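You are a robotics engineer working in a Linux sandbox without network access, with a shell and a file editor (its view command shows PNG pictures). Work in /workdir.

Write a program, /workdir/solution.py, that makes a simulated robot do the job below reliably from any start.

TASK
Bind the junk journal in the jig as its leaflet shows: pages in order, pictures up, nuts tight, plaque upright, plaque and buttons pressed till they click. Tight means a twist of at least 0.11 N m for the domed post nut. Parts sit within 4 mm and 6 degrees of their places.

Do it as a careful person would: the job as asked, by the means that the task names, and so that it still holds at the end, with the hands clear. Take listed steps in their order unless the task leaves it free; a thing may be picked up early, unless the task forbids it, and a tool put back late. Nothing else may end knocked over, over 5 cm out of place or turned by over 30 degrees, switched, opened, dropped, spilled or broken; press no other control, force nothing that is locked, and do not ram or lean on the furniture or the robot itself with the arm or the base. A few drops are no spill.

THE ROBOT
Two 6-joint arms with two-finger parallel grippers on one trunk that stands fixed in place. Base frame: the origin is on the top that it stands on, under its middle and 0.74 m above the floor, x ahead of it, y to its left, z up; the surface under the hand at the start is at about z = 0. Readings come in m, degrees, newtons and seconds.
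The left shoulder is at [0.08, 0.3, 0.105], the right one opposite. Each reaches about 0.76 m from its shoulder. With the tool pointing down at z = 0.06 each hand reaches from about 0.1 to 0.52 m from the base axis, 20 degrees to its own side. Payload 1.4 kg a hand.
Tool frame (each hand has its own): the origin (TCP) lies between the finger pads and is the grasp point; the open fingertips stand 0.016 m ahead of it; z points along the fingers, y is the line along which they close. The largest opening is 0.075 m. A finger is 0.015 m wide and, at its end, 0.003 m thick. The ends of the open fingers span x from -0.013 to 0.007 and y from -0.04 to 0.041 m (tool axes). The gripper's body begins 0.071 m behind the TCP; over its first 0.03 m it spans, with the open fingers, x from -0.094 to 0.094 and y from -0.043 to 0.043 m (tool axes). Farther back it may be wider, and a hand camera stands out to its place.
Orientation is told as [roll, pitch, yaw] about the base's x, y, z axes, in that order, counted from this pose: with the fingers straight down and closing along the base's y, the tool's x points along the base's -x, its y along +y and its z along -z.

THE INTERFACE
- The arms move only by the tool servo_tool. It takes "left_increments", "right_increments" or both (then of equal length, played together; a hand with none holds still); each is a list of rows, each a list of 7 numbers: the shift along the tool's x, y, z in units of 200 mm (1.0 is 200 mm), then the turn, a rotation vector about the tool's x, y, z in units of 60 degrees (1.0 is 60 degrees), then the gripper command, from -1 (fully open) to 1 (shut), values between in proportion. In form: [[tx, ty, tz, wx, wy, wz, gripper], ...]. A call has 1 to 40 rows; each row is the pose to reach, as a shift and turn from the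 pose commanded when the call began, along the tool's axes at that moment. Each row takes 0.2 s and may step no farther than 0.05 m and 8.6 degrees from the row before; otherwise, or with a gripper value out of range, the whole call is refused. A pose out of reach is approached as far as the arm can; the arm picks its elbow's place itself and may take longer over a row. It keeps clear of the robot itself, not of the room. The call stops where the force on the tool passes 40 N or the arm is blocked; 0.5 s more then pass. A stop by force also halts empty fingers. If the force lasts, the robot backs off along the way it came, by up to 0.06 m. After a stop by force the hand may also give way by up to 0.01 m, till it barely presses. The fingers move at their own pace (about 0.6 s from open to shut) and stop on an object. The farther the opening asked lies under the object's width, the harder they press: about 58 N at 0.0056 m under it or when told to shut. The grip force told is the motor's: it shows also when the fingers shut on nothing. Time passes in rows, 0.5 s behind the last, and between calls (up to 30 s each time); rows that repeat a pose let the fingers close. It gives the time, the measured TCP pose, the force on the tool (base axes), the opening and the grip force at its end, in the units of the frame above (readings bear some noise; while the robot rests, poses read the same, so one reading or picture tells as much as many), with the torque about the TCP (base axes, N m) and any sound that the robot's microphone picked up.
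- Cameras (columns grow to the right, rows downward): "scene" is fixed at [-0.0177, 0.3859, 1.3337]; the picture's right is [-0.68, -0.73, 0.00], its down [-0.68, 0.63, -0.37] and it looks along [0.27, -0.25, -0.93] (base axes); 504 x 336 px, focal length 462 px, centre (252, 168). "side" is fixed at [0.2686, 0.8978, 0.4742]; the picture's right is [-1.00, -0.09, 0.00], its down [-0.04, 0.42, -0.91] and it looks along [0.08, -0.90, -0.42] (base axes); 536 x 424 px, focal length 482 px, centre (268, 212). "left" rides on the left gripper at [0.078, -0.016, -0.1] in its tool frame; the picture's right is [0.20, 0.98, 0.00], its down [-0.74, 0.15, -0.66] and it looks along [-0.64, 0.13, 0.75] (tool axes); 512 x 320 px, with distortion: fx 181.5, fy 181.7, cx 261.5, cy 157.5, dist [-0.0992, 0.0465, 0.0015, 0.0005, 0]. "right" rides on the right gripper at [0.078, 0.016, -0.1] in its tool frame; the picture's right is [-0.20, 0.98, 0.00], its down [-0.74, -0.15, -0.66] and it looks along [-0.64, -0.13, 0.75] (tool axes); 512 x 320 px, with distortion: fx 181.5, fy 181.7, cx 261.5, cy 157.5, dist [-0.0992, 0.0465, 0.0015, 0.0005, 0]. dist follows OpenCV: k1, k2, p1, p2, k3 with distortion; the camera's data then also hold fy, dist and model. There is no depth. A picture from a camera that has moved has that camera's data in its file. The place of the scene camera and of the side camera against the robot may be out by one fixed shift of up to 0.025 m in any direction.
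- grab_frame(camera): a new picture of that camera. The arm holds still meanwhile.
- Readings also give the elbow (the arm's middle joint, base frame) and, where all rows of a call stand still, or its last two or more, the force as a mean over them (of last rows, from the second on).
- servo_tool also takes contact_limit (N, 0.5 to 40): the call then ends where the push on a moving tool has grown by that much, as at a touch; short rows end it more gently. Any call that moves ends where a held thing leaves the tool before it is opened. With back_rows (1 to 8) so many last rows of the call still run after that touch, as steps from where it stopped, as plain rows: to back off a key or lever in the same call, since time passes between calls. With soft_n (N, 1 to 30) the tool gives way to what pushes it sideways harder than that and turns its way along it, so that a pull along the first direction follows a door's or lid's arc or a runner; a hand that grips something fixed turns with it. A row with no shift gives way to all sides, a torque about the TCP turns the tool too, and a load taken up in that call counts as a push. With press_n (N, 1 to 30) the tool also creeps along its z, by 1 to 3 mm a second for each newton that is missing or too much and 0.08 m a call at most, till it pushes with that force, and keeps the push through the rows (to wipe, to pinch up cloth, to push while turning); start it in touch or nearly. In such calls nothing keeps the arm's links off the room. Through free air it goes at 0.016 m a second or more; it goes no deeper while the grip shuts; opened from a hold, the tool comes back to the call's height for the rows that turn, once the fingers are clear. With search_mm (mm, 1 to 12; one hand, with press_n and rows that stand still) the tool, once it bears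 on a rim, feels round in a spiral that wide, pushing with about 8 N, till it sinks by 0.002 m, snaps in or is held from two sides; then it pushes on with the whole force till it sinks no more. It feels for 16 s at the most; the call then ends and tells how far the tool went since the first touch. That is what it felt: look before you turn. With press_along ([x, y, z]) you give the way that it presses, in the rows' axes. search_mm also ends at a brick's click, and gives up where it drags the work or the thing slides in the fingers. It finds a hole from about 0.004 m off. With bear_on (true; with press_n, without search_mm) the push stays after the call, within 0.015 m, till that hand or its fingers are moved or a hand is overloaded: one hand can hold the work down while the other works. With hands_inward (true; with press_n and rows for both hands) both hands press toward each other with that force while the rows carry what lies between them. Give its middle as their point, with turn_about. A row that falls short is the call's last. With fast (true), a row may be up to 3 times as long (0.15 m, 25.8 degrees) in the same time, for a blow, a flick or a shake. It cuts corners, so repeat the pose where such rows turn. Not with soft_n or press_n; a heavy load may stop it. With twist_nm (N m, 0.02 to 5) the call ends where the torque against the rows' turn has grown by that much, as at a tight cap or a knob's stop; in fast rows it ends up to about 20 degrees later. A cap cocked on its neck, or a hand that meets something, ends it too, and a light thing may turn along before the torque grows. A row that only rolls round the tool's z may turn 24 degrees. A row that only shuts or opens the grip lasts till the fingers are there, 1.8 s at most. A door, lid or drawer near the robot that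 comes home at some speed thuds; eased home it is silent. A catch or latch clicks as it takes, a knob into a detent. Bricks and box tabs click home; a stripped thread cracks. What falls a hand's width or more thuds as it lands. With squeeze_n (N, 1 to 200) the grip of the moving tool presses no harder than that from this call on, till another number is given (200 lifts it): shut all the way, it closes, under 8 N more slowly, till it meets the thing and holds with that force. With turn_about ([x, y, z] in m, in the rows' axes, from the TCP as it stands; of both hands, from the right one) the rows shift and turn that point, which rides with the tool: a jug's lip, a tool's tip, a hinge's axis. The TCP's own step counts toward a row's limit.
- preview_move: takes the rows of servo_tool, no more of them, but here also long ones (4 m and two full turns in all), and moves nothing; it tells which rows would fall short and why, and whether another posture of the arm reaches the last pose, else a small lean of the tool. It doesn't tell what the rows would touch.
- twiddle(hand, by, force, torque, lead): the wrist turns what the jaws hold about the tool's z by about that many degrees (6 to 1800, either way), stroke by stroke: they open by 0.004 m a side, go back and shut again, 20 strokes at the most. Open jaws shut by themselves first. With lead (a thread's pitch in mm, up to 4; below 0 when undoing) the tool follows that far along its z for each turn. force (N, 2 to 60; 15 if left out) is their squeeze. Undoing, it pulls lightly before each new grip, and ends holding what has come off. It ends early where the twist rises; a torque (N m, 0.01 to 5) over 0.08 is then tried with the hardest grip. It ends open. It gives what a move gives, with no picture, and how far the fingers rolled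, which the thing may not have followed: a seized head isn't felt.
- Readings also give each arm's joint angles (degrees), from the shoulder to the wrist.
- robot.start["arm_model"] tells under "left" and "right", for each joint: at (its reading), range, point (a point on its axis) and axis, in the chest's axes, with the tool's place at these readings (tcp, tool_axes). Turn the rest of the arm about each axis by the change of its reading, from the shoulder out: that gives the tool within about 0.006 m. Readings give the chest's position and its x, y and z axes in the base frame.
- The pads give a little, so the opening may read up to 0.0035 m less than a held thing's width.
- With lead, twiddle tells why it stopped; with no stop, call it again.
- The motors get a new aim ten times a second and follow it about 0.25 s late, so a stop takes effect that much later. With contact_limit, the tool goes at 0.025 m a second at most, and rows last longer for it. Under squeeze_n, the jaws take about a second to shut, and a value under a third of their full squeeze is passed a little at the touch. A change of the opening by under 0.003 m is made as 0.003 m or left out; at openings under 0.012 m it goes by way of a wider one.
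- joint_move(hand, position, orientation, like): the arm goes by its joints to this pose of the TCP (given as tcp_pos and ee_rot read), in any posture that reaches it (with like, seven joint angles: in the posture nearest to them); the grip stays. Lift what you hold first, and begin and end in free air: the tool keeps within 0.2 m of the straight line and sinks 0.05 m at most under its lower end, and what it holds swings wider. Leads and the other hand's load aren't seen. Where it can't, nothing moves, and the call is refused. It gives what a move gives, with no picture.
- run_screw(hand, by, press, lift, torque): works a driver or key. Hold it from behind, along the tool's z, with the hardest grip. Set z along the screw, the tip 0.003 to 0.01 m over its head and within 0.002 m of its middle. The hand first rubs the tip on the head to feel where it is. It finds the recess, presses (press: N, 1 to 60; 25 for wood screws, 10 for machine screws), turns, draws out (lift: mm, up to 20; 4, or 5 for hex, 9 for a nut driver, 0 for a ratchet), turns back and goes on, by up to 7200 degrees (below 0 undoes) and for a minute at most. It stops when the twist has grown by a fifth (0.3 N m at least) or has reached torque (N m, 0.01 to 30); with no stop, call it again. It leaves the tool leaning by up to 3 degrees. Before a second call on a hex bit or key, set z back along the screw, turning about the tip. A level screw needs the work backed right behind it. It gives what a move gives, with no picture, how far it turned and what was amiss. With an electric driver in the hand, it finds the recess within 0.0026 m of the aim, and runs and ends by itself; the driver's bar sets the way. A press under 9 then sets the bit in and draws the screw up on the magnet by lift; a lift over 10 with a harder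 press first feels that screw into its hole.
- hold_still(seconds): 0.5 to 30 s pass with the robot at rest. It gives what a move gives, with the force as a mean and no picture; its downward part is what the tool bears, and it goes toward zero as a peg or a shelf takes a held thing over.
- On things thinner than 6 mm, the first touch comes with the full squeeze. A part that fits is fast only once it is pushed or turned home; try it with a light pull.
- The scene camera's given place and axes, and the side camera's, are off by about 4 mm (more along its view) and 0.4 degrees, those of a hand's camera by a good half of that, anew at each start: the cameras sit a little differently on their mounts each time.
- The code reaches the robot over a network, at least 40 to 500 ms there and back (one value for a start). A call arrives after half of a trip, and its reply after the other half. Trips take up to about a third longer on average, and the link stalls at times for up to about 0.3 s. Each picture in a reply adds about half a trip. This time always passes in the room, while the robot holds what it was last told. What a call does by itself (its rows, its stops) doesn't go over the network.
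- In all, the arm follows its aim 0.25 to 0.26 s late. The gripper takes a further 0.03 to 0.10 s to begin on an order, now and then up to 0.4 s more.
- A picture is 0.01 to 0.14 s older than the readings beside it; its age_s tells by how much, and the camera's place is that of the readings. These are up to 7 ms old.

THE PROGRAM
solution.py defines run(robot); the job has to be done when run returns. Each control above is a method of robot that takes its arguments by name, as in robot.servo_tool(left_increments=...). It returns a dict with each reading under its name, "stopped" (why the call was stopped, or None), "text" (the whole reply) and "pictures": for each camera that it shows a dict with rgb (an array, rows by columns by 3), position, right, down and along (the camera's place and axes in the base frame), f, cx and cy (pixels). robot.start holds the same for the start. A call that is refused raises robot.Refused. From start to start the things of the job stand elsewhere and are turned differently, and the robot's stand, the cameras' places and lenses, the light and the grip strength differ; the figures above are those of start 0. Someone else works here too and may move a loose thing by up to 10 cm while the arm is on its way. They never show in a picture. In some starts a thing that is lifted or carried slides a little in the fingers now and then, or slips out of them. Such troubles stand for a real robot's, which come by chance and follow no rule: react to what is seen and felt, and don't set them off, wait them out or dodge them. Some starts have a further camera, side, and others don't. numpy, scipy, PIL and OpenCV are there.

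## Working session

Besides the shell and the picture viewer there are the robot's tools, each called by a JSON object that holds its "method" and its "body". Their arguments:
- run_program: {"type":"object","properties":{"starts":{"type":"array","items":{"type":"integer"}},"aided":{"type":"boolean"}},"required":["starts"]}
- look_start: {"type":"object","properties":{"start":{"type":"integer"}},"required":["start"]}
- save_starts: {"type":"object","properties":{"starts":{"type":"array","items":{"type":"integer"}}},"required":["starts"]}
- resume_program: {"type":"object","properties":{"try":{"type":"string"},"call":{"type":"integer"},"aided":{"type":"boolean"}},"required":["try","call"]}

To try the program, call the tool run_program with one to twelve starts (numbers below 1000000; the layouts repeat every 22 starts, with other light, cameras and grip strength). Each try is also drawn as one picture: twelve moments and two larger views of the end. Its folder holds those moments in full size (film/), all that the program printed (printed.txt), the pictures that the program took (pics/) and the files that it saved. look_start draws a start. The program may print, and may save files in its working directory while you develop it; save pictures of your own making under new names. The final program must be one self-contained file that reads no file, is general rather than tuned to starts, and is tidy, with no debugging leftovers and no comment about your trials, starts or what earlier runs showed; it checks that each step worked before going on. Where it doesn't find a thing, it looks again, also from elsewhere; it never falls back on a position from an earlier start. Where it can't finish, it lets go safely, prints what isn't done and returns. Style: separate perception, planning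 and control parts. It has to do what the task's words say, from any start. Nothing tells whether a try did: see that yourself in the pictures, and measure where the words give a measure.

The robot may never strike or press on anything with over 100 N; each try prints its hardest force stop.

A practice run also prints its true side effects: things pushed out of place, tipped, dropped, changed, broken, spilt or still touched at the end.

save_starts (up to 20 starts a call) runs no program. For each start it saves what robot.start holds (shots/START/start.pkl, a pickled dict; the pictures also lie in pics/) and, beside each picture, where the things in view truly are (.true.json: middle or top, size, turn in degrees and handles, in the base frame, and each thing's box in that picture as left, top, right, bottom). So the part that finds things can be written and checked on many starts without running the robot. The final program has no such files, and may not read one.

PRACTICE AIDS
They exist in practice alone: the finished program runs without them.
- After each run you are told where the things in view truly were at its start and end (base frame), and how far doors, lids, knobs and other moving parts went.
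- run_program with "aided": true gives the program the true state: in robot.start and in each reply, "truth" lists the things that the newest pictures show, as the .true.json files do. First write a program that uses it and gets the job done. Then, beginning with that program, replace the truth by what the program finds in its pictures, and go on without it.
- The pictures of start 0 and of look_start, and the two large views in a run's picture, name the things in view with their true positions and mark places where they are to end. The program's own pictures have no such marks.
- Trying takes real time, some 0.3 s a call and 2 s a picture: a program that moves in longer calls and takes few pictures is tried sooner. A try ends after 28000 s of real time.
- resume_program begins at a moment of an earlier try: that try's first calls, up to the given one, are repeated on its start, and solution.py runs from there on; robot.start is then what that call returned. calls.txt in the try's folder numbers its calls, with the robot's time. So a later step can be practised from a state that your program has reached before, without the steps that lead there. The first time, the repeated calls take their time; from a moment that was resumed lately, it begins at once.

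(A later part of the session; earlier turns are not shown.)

```bash
cd /workdir && ls && wc -l src/*.py
```

```text
__pycache__
ba1.py
build.py
cu.py
dev.py
dry.py
f1.py
f2.py
f3.py
g1.py
geo.py
hints_all.pkl
jigs.pkl
lg.sh
lib0.py
m.py
mont.py
pics
pk.py
pl.py
plaque_avg.pkl
runs
shots
solution.py
src
src_ctx6
start0
stub_full.py
t1.py
t10.py
t11.py
t12.py
t13.py
t14.py
t15.py
t16.py
t17.py
t18.py
t19.py
t2.py
t20.py
t21.py
t22.py
t23.py
t24.py
t25.py
t26.py
t27.py
t28.py
t29.py
t3.py
t30.py
t31.py
t32.out
t32.py
t33.py
t34.py
t35.py
t36.py
t37.py
t38.py
t4.py
t40.py
t41.py
t42.py
t43.py
t44.py
t45.py
t5.py
t50.py
t51.py
t52.py
t53.py
t54.py
t6.py
t7.py
t8.py
t9.py
tab.py
top.py
v
x_old.py
zoom.py
   274 src/a_geometry.py
   414 src/b_vision.py
   148 src/c_things.py
   317 src/c_things_small.py
   172 src/d_planning.py
   322 src/e_plans.py
   335 src/e_plans_small.py
   250 src/f_control.py
   109 src/g_task.py
   258 src/h_sheets.py
   321 src/i_parts.py
    22 src/z_run.py
  2942 total
```

```bash
cd /workdir && cat stub_full.py && cat build.py && cat dev.py && cat lg.sh
```

```text
import os;os.environ['OPENBLAS_NUM_THREADS']='1'
import sys;sys.path.insert(0,'/workdir')
import dev
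DEV={}
dev.load(globals());cv2.setNumThreads(1)
whole=run
def main(robot):
    DEV['checkpoint']=lambda state,tag:dev.save(globals(),robot,state,tag)
    whole(robot)
def run(robot): dev.harness(globals(),robot,main)
"""concatenates src/*.py without the #DBG lines into solution.py"""
import glob,re,sys
parts=[]
for f in sorted(glob.glob('/workdir/src/*.py')):
    parts.append(''.join(l for l in open(f) if not l.rstrip().endswith('#DBG')).strip('\n'))
s='\n\n\n'.join(parts)+'\n'
compile(s,'solution.py','exec')
assert not re.search(r'\b(note|show|show_view)\(|DEV|DBG',s),re.findall(r'.*(?:\b(?:note|show|show_view)\(|DEV|DBG).*',s)
open(sys.argv[1] if len(sys.argv)>1 else '/workdir/solution.py','w').write(s);print(len(s.splitlines()),'lines')
"""development helpers (not part of the final program)"""
import os,re,pickle,json,time,glob
import numpy as np
np.set_printoptions(precision=4,suppress=True,linewidth=170)
def load(ns,*parts):
    for f in sorted(glob.glob('/workdir/src/*.py')):
        if not parts or os.path.basename(f)[0] in parts: exec(compile(open(f).read(),f,'exec'),ns)
def start_no(): return int(re.search(r'start(\d+)',os.getcwd()).group(1))
JIG={0:(.315,.135),1:(.245,.05),2:(.355,.15),3:(.335,.15),4:(.285,.095),5:(.33,.165),6:(.335,-.275),7:(.30,-.275),8:(.31,.16),9:(.345,.145),10:(.275,.10),11:(.29,.17),12:(.27,.085),13:(.325,.03),14:(.325,-.17),15:(.28,-.255),16:(.34,.05),17:(.315,.145),18:(.29,.135),19:(.33,.04),20:(.275,.085),21:(.29,.15)}
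def truth(s): return json.load(open(f'/workdir/shots/{28 if s%22==6 else s%22}/pics/000_scene.true.json'))['things']
def draw(fit,scale=3,crop=True,pad=15,vi=0):
    import cv2
    v=fit.views[vi];im=cv2.resize(np.clip(v.rgb,0,255).astype(np.uint8)[...,::-1],None,fx=scale,fy=scale,interpolation=cv2.INTER_CUBIC).copy()
    k=0;UV=None
    for e in fit.edges:
        s=fit.support[k:k+len(e)] if len(fit.offsets) else np.zeros(len(e));k+=len(e)
        if e.view is not v: continue
        T=fit.T;UV=v.project(e.local@T[:3,:3].T+T[:3,3])
        for (u,w),q in zip(UV,s): cv2.circle(im,(int((u+.5)*scale),int((w+.5)*scale)),1,(0,255,0) if q>.3 else (0,0,255),-1)
    if crop and UV is not None:
        a=np.maximum(UV.min(0)-pad,0)*scale;b=(UV.max(0)+pad)*scale;im=im[int(a[1]):int(b[1]),int(a[0]):int(b[0])]
    return im
def sheet(ims,out,cols=4,size=(400,300),labels=None):
    import cv2
    rows=-(-len(ims)//cols);M=np.zeros((rows*size[1],cols*size[0],3),np.uint8)
    for k,im in enumerate(ims):
        if im is None or not im.size: continue
        s=min(size[0]/im.shape[1],size[1]/im.shape[0]);im=cv2.resize(im,(max(1,int(im.shape[1]*s)),max(1,int(im.shape[0]*s))),interpolation=cv2.INTER_AREA if s<1 else cv2.INTER_CUBIC)
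        y,x=k//cols*size[1],k%cols*size[0];M[y:y+im.shape[0],x:x+im.shape[1]]=im
        if labels:
            for c,t in(((0,0,0),3),((0,255,255),1)): cv2.putText(M,str(labels[k]),(x+2,y+13),0,.45,c,t)
    cv2.imwrite(out,M)
class Rec:
    """records all calls and replies"""
    def __init__(s,robot): s.r=robot;s.start=robot.start;s.Refused=robot.Refused;s.log=[('start',{},robot.start)]
    def __getattr__(s,n):
        def f(**k):
            r=getattr(s.r,n)(**k);s.log.append((n,k,r));return r
        return f
    def save(s): pickle.dump(s.log,open('rec.pkl','wb'))

class Dbg:
    """debug hooks: log file, drawn fits, call counting"""
    def __init__(s,ns,robot=None):
        s.ns=ns;s.n=0;s.t0=time.process_time();s.f=open('log.txt','a');s.robot=robot;os.makedirs('f',exist_ok=True)
        ns.update(note=s.note,show=s.show,show_view=s.show_view)
    def note(s,*a):
        r=s.robot
        print(f'[{getattr(r,"calls",0)} {getattr(r,"t",0):.0f}s c{time.process_time()-s.t0:.0f}]',*[f'{x:.3f}' if isinstance(x,float) else (np.round(x,4) if isinstance(x,np.ndarray) else x) for x in a],file=s.f,flush=True)
    def show(s,fit,tag,*a):
        import cv2
        s.n+=1;d=s.ns['difference'](fit.guess,fit.T)
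        s.note(f'#{s.n} {tag} match {fit.match:.2f}/{len(fit.offsets)} d',(d[:3]*1e3).round(1),np.degrees(d[3:]).round(1),*[x.round(1) if isinstance(x,np.ndarray) else x for x in a])
        cv2.imwrite(f'f/{s.n:03d}_{tag}.jpg',draw(fit,2,False),[1,88])
        if s.ns['DEV'].get('keep',1):
            g=dict(fit.__dict__);g['views']=[s.slim(v) for v in fit.views];g['edges']=[];g['shape']=s.dump(fit.shape);g['around']=[(T,s.dump(x)) for T,x in fit.around]
            pickle.dump(g,open(f'f/{s.n:03d}.pkl','wb'))
    def dump(s,shape): return [(type(x).__name__,x.__dict__) for x in shape]
    def slim(s,v):
        d=dict(v.__dict__);d['rgb']=v.rgb.astype(np.uint8);d.pop('tones');d['robot_depth']=v.robot_depth.astype(np.float16);return d
    def show_view(s,v,tag,*a):
        import cv2
        s.n+=1;s.note(f'#{s.n} {tag}',*a);cv2.imwrite(f'f/{s.n:03d}_{tag}.jpg',v.rgb[...,::-1].astype(np.uint8),[1,92])
        if s.ns['DEV'].get('keep',1): pickle.dump(dict(views=[s.slim(v)]),open(f'f/{s.n:03d}.pkl','wb'))
def unview(ns,d):
    import cv2
    v=ns['View'].__new__(ns['View']);v.__dict__.update(d);v.rgb=v.rgb.astype(np.float32);v.tones=ns['tones'](cv2.GaussianBlur(v.rgb,(0,0),.6));v.robot_depth=v.robot_depth.astype(float);return v
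def unfit(ns,path):
    g=pickle.load(open(path,'rb'));vs=[unview(ns,d) for d in g['views']]
    if 'shape' not in g: return vs[0]
    def sh(L):
        o=[]
        for n,d in L: x=ns[n].__new__(ns[n]);x.__dict__.update(d);o.append(x)
        return o
    f=ns['Fit'](vs,sh(g['shape']),g['guess'],g['loose'],[(T,sh(x)) for T,x in g['around']],g['behind']);f.x=g['x'];return f
class Count:
    """counts calls and logs the replies' remarks"""
    def __init__(s,robot): s.r=robot;s.start=robot.start;s.Refused=robot.Refused;s.calls=0;s.t=0;s.f=open('replies.txt','a');s.last=robot.start
    def __getattr__(s,n):
        def f(**k):
            r=getattr(s.r,n)(**k);s.calls+=1;s.t=r.get('time_s',s.t);s.last=r
            if n!='grab_frame':
                h=k.get('hand') or ('left' if 'left_increments' in k else 'right')
                odd=[l for l in r['text'].splitlines() if not re.match(r'(left|right|chest|time)[_ ][a-z_ \']+:',l)]
                print(s.calls,n,h,{a:(len(b) if a.endswith('ments') else b) for a,b in k.items()},'t',s.t,'stop',r['stopped'],'p',r[h+'_tcp_pos'],'F',r[h+'_wrist_force'],'M',r[h+'_wrist_torque'],'o',r[h+'_opening'],r[h+'_gripper_force'],odd,file=s.f,flush=True)
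            return r
        return f
def harness(ns,robot,main):
    import traceback
    robot=Count(robot);d=Dbg(ns,robot)
    try: main(robot)
    except Exception:
        t=traceback.format_exc();d.note(t);print(t.splitlines()[-1])
    print('calls',robot.calls,'t',robot.t,'cpu',round(time.process_time()-d.t0))

# ---- checkpoints: the program's state at a call, for resume_program
import io
class _P(pickle.Pickler):
    def __init__(s,f,ns,robot): super().__init__(f);s.ns=ns;s.robot=robot
    def persistent_id(s,o):
        if o is s.robot: return ('robot',)
        if isinstance(o,type) and s.ns.get(o.__name__) is o and not o.__module__.startswith(('scipy','numpy')): return ('class',o.__name__)
class _U(pickle.Unpickler):
    def __init__(s,f,ns,robot): super().__init__(f);s.ns=ns;s.robot=robot
    def persistent_load(s,p): return s.robot if p[0]=='robot' else s.ns[p[1]]
def save(ns,robot,state,tag):
    os.makedirs('ck',exist_ok=True)
    last=robot.last
    with open(f'ck/{tag}_{robot.calls}.pkl','wb') as f: _P(f,ns,robot).dump(state)
    ns['note']('checkpoint',tag,robot.calls)
def restore(ns,robot,run,tag):
    path=sorted(glob.glob(f'/workdir/runs/{run}/ck/{tag}_*.pkl'))[-1]
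    if robot is not None and hasattr(robot,'calls'): robot.calls=int(re.search(r'_(\d+).pkl',path)[1])
    return _U(open(path,'rb'),ns,robot).load()
#!/bin/bash
# lg.sh RUN [from-pattern] : short log
d=$(ls -d /workdir/runs/*$1 | tail -1)
grep -v "\] move\|learnt\|checkpoint\|^    \|^  *\^" $d/log.txt | sed -e 's/ [0-9]*s c[0-9]*\]/]/' -e 's/  */ /g' -e 's/\[ /[/g' -e 's/ \]/]/g' | cut -c1-${W:-170}
```

```bash
cd /workdir && cat src/g_task.py src/i_parts.py src/z_run.py
```

```text
# =============================================================================
# The job: getting to know the bench
# =============================================================================


class Workplace:
    """The robot at the bench: finds the jig and the rack, and learns from the jig how the arms truly stand."""

    def __init__(self, robot):
        self.rig = Rig(robot)
        self.arms, self.bench = self.rig.arms, None

    def travel(self, arm, q, make_way=True, **boxes):
        self.rig.travel(arm, q, obstacles(self.bench, **boxes), make_way)

    def make_way(self, arm, poses):
        self.rig.make_way(arm, arm.model.joints(np.array(poses)), obstacles(self.bench))

    def back_off(self, arm):
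        """Draws a hand back from whatever it is at, as far as there is room."""
        arm.withdraw(STAND_OFF, self.rig.space(arm, obstacles(self.bench, open_rack=True)))
        arm.get_in_step()

    def look_from(self, arm, sights, near=None, shun=()):
        """A picture with one of the sights, from near the posture `near` and unlike those in `shun`."""
        tried = list(shun)

        def look():
            space = self.rig.space(arm, obstacles(self.bench))
            tried.append(best_viewpoint(space, arm.q if near is None else near, sights, tried, len(tried)))
            self.travel(arm, tried[-1], make_way=False)
            return arm.look()

        return persist(look, times=3)

    def survey(self):
        self.bench = self.overlook()
        for arm in self.arms.values():
            self.travel(arm, PARKED, make_way=False)
            arm.feel_empty()
        for arm in self.arms.values():
            persist(lambda: self.calibrate(arm), times=2)
            self.travel(arm, PARKED)
        self.find_rack()

    def overlook(self):
        """Finds the jig and the rack from above; the arms go up and aside if they may be hiding them."""
        bench = find_bench(self.rig.scene(self.rig.robot.start["pictures"]["scene"]))
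        for swings in ((-50, 0), (20, 0), (-70, 30)):
            if bench is None:
                for arm, swing in zip(self.arms.values(), swings):
                    arm.rise(swing)
                bench = find_bench(self.rig.scene())
        if bench is None:
            raise Trouble("the jig and the rack were not found")
        return bench

    def find_rack(self):
        """Looks down on the rack, and searches round its last place if it isn't there."""
        bench, visited = self.bench, []
        points = apply(bench.rack, [0.1 * Z, *itertools.product((-0.13, 0.13), (-0.05, 0.05), (0.04, 0.16))])
        for n in range(4):
            arm = self.arms["left" if n == 2 else "right"]
            sights = [Sight(points, side * bench.rack[:3, 1] + 1.5 * Z, 25, (0.22 + 0.02 * n, 0.33)) for side in (-1, 1)]
            view = self.look_from(arm, sights, shun=visited)
            visited.append(arm.q)
            fit, leans = search_rack(view, bench)
            show(fit, "findrack", leans)  #DBG
            if fit.match > GOOD_MATCH:
                bench.rack, bench.leans = level(fit.T), leans
                return
        raise Trouble("the rack was not found")

    def calibrate(self, arm):
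        visited = []
        for n, bearing in enumerate((0, 180, 240, 300, 0, 60, 120)):
            towards = Z + min(n, 0.7) * turn(Z, bearing) @ X
            sight = Sight(jig_points(self.bench), towards, 35, (0.24, 0.3) if n < 2 else (0.16, 0.25))
            view = self.look_from(arm, [sight], shun=visited)
            visited.append(arm.q)
            known = len(arm.model.sightings)
            fit = locate_jig(view, self.bench, *((0.015, 3) if known == 0 else (0.006, 2) if known < 4 else (0.003, 1)))
            show(fit, "cal", arm.hand)  #DBG
            if fit.match > GOOD_MATCH:
                if not any(model.sightings for model in self.rig.models.values()):
                    shift = (fit.T - self.bench.jig)[:3, 3] * [1, 1, 0]
                    self.bench.jig, self.bench.rack = shifted(self.bench.jig, shift), shifted(self.bench.rack, shift)
                self.learn(arm, view, fit)
        if len(arm.model.sightings) < 5:
            raise Trouble(f"the {arm.hand} hand's camera doesn't see the jig well")

    def learn(self, arm, view, fit):
        """Corrects the view and the arm's model by a fit of the jig."""
        view.T = self.bench.jig @ inverse(fit.T) @ view.T
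        arm.model.learn(arm.q, view.T, self.bench.jig)
        note("learnt", arm.hand, "left over", np.round(apart(view.T, arm.tool @ arm.model.mount), 4), "zero", arm.model.zero.round(1), "seat", (arm.model.mount - arm.model.told_mount)[:3, 3].round(4))  #DBG

    def clear(self):
        """Puts down whatever a hand still holds, and takes both hands away from the work."""
        for arm in sorted(self.arms.values(), key=lambda arm: len(arm.load)):
            try:
                if len(arm.load):
                    self.travel(arm, plan_put_away(Space(arm.model, arm.carried, obstacles(self.bench)), self.bench, arm.load))
                    arm.grip(arm.opening + 0.02)
                    arm.load = NO_BALLS
                    self.back_off(arm)
                self.travel(arm, PARKED)
            except Trouble as trouble:
                print(f"the {arm.hand} arm stays where it is:", trouble)
# =============================================================================
# The job: strip, washers, nuts, plaque and buttons
# =============================================================================


class Lookout:
    """Finds the small parts, also when they have been moved or dropped."""

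    def __init__(self, place):
        self.place, self.bench, self.looks, self.searched = place, place.bench, 0, False

    def look(self, sight):
        def look():
            self.looks += 1
            postures = {hand: arm.q for hand, arm in self.place.arms.items()}
            hand, q = best_lookout(self.place.rig.models, self.bench, postures, sight, self.looks)
            arm = self.place.arms[hand]
            if arm.width > 0:
                arm.grip(0.0)
            self.place.travel(arm, q)
            return arm.look()

        return persist(look, times=3)

    def find_tray(self):
        points = apply(self.bench.jig, [0.2 * Y, *itertools.product((-0.18, 0, 0.18), (0.1, 0.31), (0,))])
        for _ in range(4):
            view = self.look(Sight(points, Z, 20, (0.27, 0.35)))
            fit = find_tray(view, self.bench)
            show(fit, "tray")  #DBG
            if fit is not None and fit.match > GOOD_MATCH:
                self.bench.tray = level(fit.T)
                self.bench.take_in(view)
                for part in self.bench.tray_parts():
                    self.bench.expect(part)
                return
        raise Trouble("the tray was not found")

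    def search(self, kind):
        """Looks over all the table round the jig, for the sake of a part of that kind."""
        if kind in ("strip", "washer"):
            self.find_tray()
        self.searched, unseen = True, table_points(self.bench)
        enough = 0.015 * len(unseen)
        for _ in range(9):
            if len(unseen) < enough:
                break
            patch = next_patch(self.bench, unseen)
            view = self.look(Sight(patch, Z, 20, (0.25, 0.32)))
            self.bench.take_in(view)
            if kind == "strip":
                self.bench.hints += spot_strip(view, self.bench, patch[0])
            show_view(view, "survey", len(unseen))  #DBG
            seen = np.all([view_quality(view, self.bench, unseen + 0.007 * d) > 0.4 for d in (X, Y, -X, -Y)], 0)
            unseen = unseen[~seen & (np.linalg.norm(unseen - patch[0], axis=1) > 0.02)]
        note("hints", [(h.look, round(float(h.strength), 1), (h.T - self.bench.jig)[:2, 3].round(3).tolist()) for h in self.bench.hints])  #DBG

    def inspect(self, kind, hint):
        """Looks closely at a hint, from a little away from the jig, and returns the part if it is one of that kind."""
        point = hint.T[:3, 3]
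        away = unit((point - self.bench.jig[:3, 3]) * [1, 1, 0] + 1e-6)
        view = self.look(Sight(point + 0.025 * np.array([0 * X, X, Y, -X, -Y]), Z + 0.1 * away, 12, (0.15, 0.22)))
        if kind != "strip":
            self.bench.forget(hint.look, point)
        self.bench.take_in(view)
        near = [new for new in self.bench.hints if new.look == hint.look and norm((new.T - hint.T)[:2, 3]) < 0.013]
        return identify(view, self.bench, kind, max(near, key=lambda new: new.strength, default=hint).T)

    def find(self, kind):
        """The part of that kind to take next."""
        if kind == "nut" and not self.searched:
            self.search(kind)
        for again in (True, True, False):
            tried = []
            while len(tried) < 5:
                hints = [hint for hint in self.bench.hints if hint.look == LOOKS[kind]
                         and all(norm((hint.T - old.T)[:2, 3]) > 0.013 for old in tried)]
                if not hints:
                    break
                tried.append(max(hints, key=lambda hint: hint.strength))
                part = self.inspect(kind, tried[-1])
                if part is not None:
                    return part
            if again:
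                self.search(kind)
        raise Trouble(f"no {kind} was found")


class Piece:
    """Brings one small part home on the journal."""

    def __init__(self, place, lookout, kind, spot):
        self.place, self.lookout, self.bench, self.models = place, lookout, place.bench, place.rig.models
        self.kind, self.spot, self.seat = kind, spot, seat_of(place.bench, kind, spot)
        self.arm = self.hold = self.width = self.part = None
        self.failed, self.grasp = [], None

    def mount(self):
        seat = persist(self.bring, self.recover, 5)
        if self.kind == "nut":
            self.screw_down(seat)
        self.let_go(0.008)
        self.bench.mounted.append(Part(self.kind, self.seat))
        persist(lambda: self.arm.withdraw(APPROACH), self.arm.get_in_step, 2)
        show(refit_part(self.arm.look(fine=True), self.bench.without_last(), Part(self.kind, self.seat), 0.0015, 0.001, 0, 2), "home_" + self.kind)  #DBG

    def bring(self):
        """Takes the part, setting it down for a better hold where that is needed, and puts it on its pin."""
        for _ in range(6):
            self.grasp = None
            self.part = self.lookout.find(self.kind)
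            self.grasp = plan_grasp(self.models, self.bench, self.part, self.seat, self.failed)
            if self.grasp is None:
                self.drag(self.part)
                continue
            self.pick(self.part, self.grasp)
            if self.grasp.final:
                return self.fit_on()
            self.set_down()
        raise Trouble(f"no good hold on the {self.kind} was found")

    def recover(self):
        """After a trouble: leaves the part on the table, and takes the hand away."""
        if self.grasp is None:
            return
        self.failed.append(self.grasp.hold)
        if self.hold is not None and self.arm.holding:
            self.arm.glide(shifted(self.arm.tool, 0.02 * Z), free=False)
            self.set_down()
        else:
            self.let_go()
            self.place.back_off(self.arm)

    def taken(self, hold):
        self.hold, self.arm.load = hold, part_balls(self.kind, inverse(hold))

    def let_go(self, room=FINGER_ROOM):
        self.arm.grip(self.width + room)
        self.hold, self.arm.load = None, NO_BALLS

    def drag(self, part):
        """Draws a part that can't be grasped where it lies into the open, with shut fingers pressed on its top."""
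        hand, on, way = plan_drag(self.models, self.bench, part)
        arm, pressed = self.place.arms[hand], shifted(on, -0.007 * Z)
        note("drag", hand, on[:3, 2].round(2), on[:3, 0].round(2), way)  #DBG
        arm.grip(0.0)
        self.place.make_way(arm, [backed(on, 0.03), on, shifted(on, way)])
        self.place.travel(arm, arm.model.joints(backed(on, 0.03)))
        with suppress(Stop):
            arm.glide(backed(on, 0.012), shifted(on, 0.002 * Z), pressed, step=0.003, free=False)
            show_view(arm.look(), "on_" + self.kind, arm.shortfall * 1e3, arm.reply[hand + "_wrist_force"])  #DBG
            arm.glide(shifted(pressed, way), step=0.004, free=False)
        self.bench.forget(LOOKS[self.kind], part_middle(part))
        self.bench.expect(Part(self.kind, shifted(part.T, (arm.tool - on)[:3, 3] * [1, 1, 0])))
        show_view(arm.look(), "dragged_" + self.kind, arm.shortfall * 1e3, arm.reply[hand + "_wrist_force"])  #DBG
        arm.glide(shifted(arm.tool, 0.005 * Z), backed(shifted(arm.tool, 0.005 * Z), 0.03), free=False)

    def pick(self, part, grasp):
        self.arm, self.width, hold = self.place.arms[grasp.hold.hand], grasp.width, grasp.hold.T
        arm, bench = self.arm, self.bench
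        note("grasp", self.kind, arm.hand, grasp.final, "tip", apply(hold, FINGER_REACH * Z) * 1e3, "tool z", (part.T @ hold)[:3, 2].round(2))  #DBG
        arm.grip(grasp.width + FINGER_ROOM)
        self.place.make_way(arm, [backed(part.T @ hold, APPROACH), part.T @ hold])
        self.place.travel(arm, arm.model.joints(backed(part.T @ hold, APPROACH)))
        view = arm.look(fine=True)
        if view_quality(view, bench, part_middle(part) + 0.007 * np.array([X, Y, -X, -Y])).min() > 0:
            fit = refit_part(view, bench, part, 0.0025, 0.0003, 0, 2)
            show(fit, "ready_" + self.kind)  #DBG
            if fit.match < PART_MATCH:
                raise Trouble(f"the {self.kind} isn't where it was")
            part = Part(self.kind, fit.T)
        arm.glide(backed(part.T @ hold, 0.02))
        arm.glide(part.T @ hold, step=0.004, free=False)
        part = Part(self.kind, shifted(part.T, self.touch_down(part.T @ hold) * Z))
        show_view(arm.look(), "at_" + self.kind, (arm.tool - part.T @ hold)[:3, 3] * 1e3)  #DBG
        held = inverse(arm.tool) @ part.T
        arm.grip(0.0)
        note("gripped", arm.opening, arm.reply[arm.hand + "_gripper_force"])  #DBG
        if not arm.holding or abs(arm.opening + 0.001 - grasp.width) > 0.004:
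            raise Trouble(f"the fingers missed the {self.kind}")
        held[1, 3] = inverse(hold)[1, 3]
        self.taken(inverse(held))
        bench.forget(LOOKS[self.kind], part_middle(part))
        arm.glide(backed(arm.tool, 0.012), step=0.004, free=False)
        arm.withdraw(APPROACH - 0.012)

    def touch_down(self, tool):
        """Feels with the fingertips for the ground just under them, and returns how much higher it is than thought."""
        arm = self.arm
        tips = placed(tool, fine_hand_balls(arm.hand, arm.width))
        gap = (tips[:, 2] - tips[:, 3] - self.bench.ground(tips[:, :3])).min()
        if gap > 0.004:
            return 0.0
        for beyond in (0.0035, 0.006):
            arm.glide(shifted(tool, -(gap + beyond) * Z), step=0.003, free=False)
            if arm.shortfall[2] < -0.002:
                break
        rise = float(np.clip((arm.tool - tool)[2, 3] + gap, -0.004, 0.003))
        note("touch", "gap", gap * 1e3, "rise", rise * 1e3, "short", arm.shortfall * 1e3)  #DBG
        arm.glide(shifted(tool, (rise - 0.0015 * (gap < 0.001)) * Z), step=0.003, free=False)
        return rise

    def set_down(self):
        arm = self.arm
        T = plan_set_down(self.models, self.bench, self.part, Grasp(Hold(arm.hand, self.hold), self.width, False), self.seat)
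        tool = T @ self.hold
        self.place.make_way(arm, [backed(tool, APPROACH), tool])
        self.place.travel(arm, arm.model.joints(backed(tool, APPROACH)))
        arm.glide(backed(tool, 0.015))
        arm.glide(shifted(tool, -0.002 * Z), step=0.004, free=False)
        show_view(arm.look(), "down_" + self.kind, arm.shortfall * 1e3)  #DBG
        self.let_go()
        self.bench.expect(Part(self.kind, T))
        arm.withdraw(APPROACH)

    def fit_on(self):
        """Puts the held part on its pin, presses it home if it is one that snaps, and returns its seat as it is turned."""
        arm = self.arm
        seat = best_seat(arm.model, self.bench, self.kind, self.seat, self.hold, self.width)[0]
        snaps = self.kind in ("button", "plaque")
        on_top = shifted(seat, (STUD_HEIGHT if snaps else POST_TOP - seat[2, 3]) * Z)
        self.place.make_way(arm, [shifted(on_top, HOVER * Z) @ self.hold, seat @ self.hold])
        self.place.travel(arm, arm.model.joints(shifted(on_top, HOVER * Z) @ self.hold))
        for side in (1, -1, 1):
            self.sight()
            self.place.rig.sounds.clear()
            if self.thread(on_top, side) and (not snaps or self.snap()):
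                return seat
            arm.glide(shifted(arm.tool, 0.008 * Z), shifted(on_top, HOVER * Z) @ self.hold, step=0.005, free=False)
            arm.get_in_step()
        raise Trouble(f"the {self.kind} doesn't go on")

    def sight(self):
        """Looks past the held part at the jig, and corrects both the arm's model and the hold."""
        arm, bench = self.arm, self.bench
        arm.check_load()
        view = arm.look(fine=True)
        carried = inverse(view.T) @ arm.tool
        fit = locate_jig(view, bench, around=[(arm.tool @ inverse(self.hold), part_shape(self.kind))])
        show(fit, "jig")  #DBG
        if fit.match > GOOD_MATCH - 0.08:
            self.place.learn(arm, view, fit)
        tool = view.T @ carried
        fits = [locate_in_hand(view, bench, Part(self.kind, tool @ inverse(self.hold)), tool, slip) for slip in (0.0015, 0.005)]
        held = fits[fits[1].match > fits[0].match + 0.07]
        T = held.T if held.match > PART_MATCH else held.guess
        middle = (inverse(tool) @ T @ self.grasp.hold.T)[1, 3]
        arm.model.learn_pinch(middle, held.support.sum() * (held.match > PART_MATCH))
        show(held, "held_" + self.kind, "tilt", tilt_of(held.T), [round(f.match, 2) for f in fits], "mid", middle * 1e3, arm.model.pinch_middle * 1e3)  #DBG
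        self.taken(inverse(shifted(T, (arm.model.pinch_middle - middle) * tool[:3, 1])) @ arm.tool)

    def land(self, T, depth, stir=()):
        """Lifts the part a little, takes it over the pose T and sends it that far below; returns its shift from T."""
        arm, below = self.arm, shifted(T, -depth * Z)
        here = arm.tool @ inverse(self.hold)
        lifted, above = shifted(here, max(T[2, 3] + 0.0035 - here[2, 3], 0) * Z), shifted(T, 0.0035 * Z)
        poses = [lifted, lifted, above, above, below, *(below @ motion for motion in stir)]
        arm.glide(*(each @ self.hold for each in poses), step=0.003, free=False)
        return (arm.tool @ inverse(self.hold) - T)[:3, 3]

    def thread(self, on_top, side):
        """Feels for the pin's top with the part held aside, then pecks about till the part sinks below that height."""
        depth, least, lowest = SINKING[self.kind]
        aside = 0.005 * side * unit((on_top @ self.hold)[:3, 1] * [1, 1, 0])
        rim = self.land(shifted(on_top, aside), 0.008)[2]
        note("rim", rim * 1e3, self.arm.reply[self.arm.hand + "_wrist_force"])  #DBG
        if rim < -0.0078:
            return False
        on_top, aims, landings = shifted(on_top, max(rim, lowest) * Z), [], []
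        while len(aims) < 12:
            aim = next_peck(aims, landings)
            stir = stirring(0.002, 1.2 * (self.kind == "strip")) if aims and self.kind in ("strip", "washer", "nut") else ()
            aims.append(aim)
            landings.append(aim + self.land(shifted(on_top, aim), depth, stir))
            note("peck", (aim * 1e3).round(1), (landings[-1] * 1e3).round(1), self.arm.reply[self.arm.hand + "_wrist_force"])  #DBG
            if landings[-1][2] < -least or self.place.rig.heard("snap", "click") or is_caught(aims, landings):
                return True
            on_top = shifted(on_top, max(landings[-1][2] - 0.0007, 0) * Z)
        return False

    def snap(self):
        """Presses harder and harder till the part is heard to snap in."""
        arm, rig = self.arm, self.place.rig
        rest, point = arm.q, apply(arm.tool, inverse(self.hold)[:3, 3])
        for force in (12, 19, 26, 32, 38):
            if not rig.heard("snap", "click"):
                arm.push(rest, point, force)
                note("pushed", force, ((arm.tool - arm.model.tool(rest))[:3, 3] * 1e3).round(1), arm.reply[arm.hand + "_wrist_force"], arm.reply[arm.hand + "_wrist_torque"], rig.sounds)  #DBG
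        arm.follow(np.linspace(arm.goal, rest, 3)[1:], free=False)
        return rig.heard("snap", "click")

    def screw_down(self, seat):
        """Turns the nut stroke by stroke till two strokes running end on the twist that it takes."""
        arm = self.arm
        angles = stroke_angles(arm.model, self.bench, seat, self.hold, self.width)
        start, turned, tight = (arm.tool @ inverse(self.hold))[2, 3] - seat[2, 3] - 0.0005, 0, 0

        def way(angles):
            height = start - min(THREAD_LEAD * turned / 360, 0.003)
            return arm.model.joints(shifted(seat @ pose(R=turns(2, angles)), height * Z) @ self.hold)

        def angle():
            return angles[np.argmin(effort(way(angles), arm.q))]

        while turned < 4000:
            if turned:
                arm.grip(self.width + 0.008)
                arm.get_in_step()
                with suppress(Stop):
                    arm.follow(way(np.arange(angle(), min(angle() + 48 if tight else 360, angles[0]) + 1, STROKE_STEP)), free=False)
                arm.grip(0.0)
                if not arm.holding:
                    raise Trouble("the nut has come off its post")
            first = angle()
            stroke = np.arange(first, angles[-1] - 1, -3)[:16] if tight else angles[angles <= first]
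            tight = tight + 1 if arm.twist(way(stroke), TIGHT) else 0
            turned += max(first - angle(), STROKE_STEP)
            note("stroke", turned, tight, angles[[0, -1]], ((arm.tool @ inverse(self.hold) - seat)[:3, 3] * 1e3).round(1), arm.reply[arm.hand + "_wrist_torque"])  #DBG
            if tight == 2:
                return
        raise Trouble("the nut doesn't get tight")
def run(robot):
    place = Workplace(robot)
    to_do = [f"{name} sheet" for name in LEAFLET_ORDER] + [kind for kind, _ in PART_ORDER]
    try:
        place.survey()
        for name in LEAFLET_ORDER:
            DEV["checkpoint"](place, f"s{len(place.bench.laid)}")  #DBG
            Sheet(place, name).bind()
            del to_do[0]
        DEV["checkpoint"](place, "s11")  #DBG
        lookout = Lookout(place)
        lookout.find_tray()
        for kind, spot in PART_ORDER:
            DEV["checkpoint"](lookout, f"p{len(place.bench.mounted)}")  #DBG
            Piece(place, lookout, kind, spot).mount()
            del to_do[0]
        print("The journal is bound.")
    except (Trouble, ValueError) as trouble:
        note("GAVE UP", __import__("traceback").format_exc())  #DBG
        print(f"Not done: {', '.join(to_do)}; {trouble}.")
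    if place.bench:
        place.clear()
```

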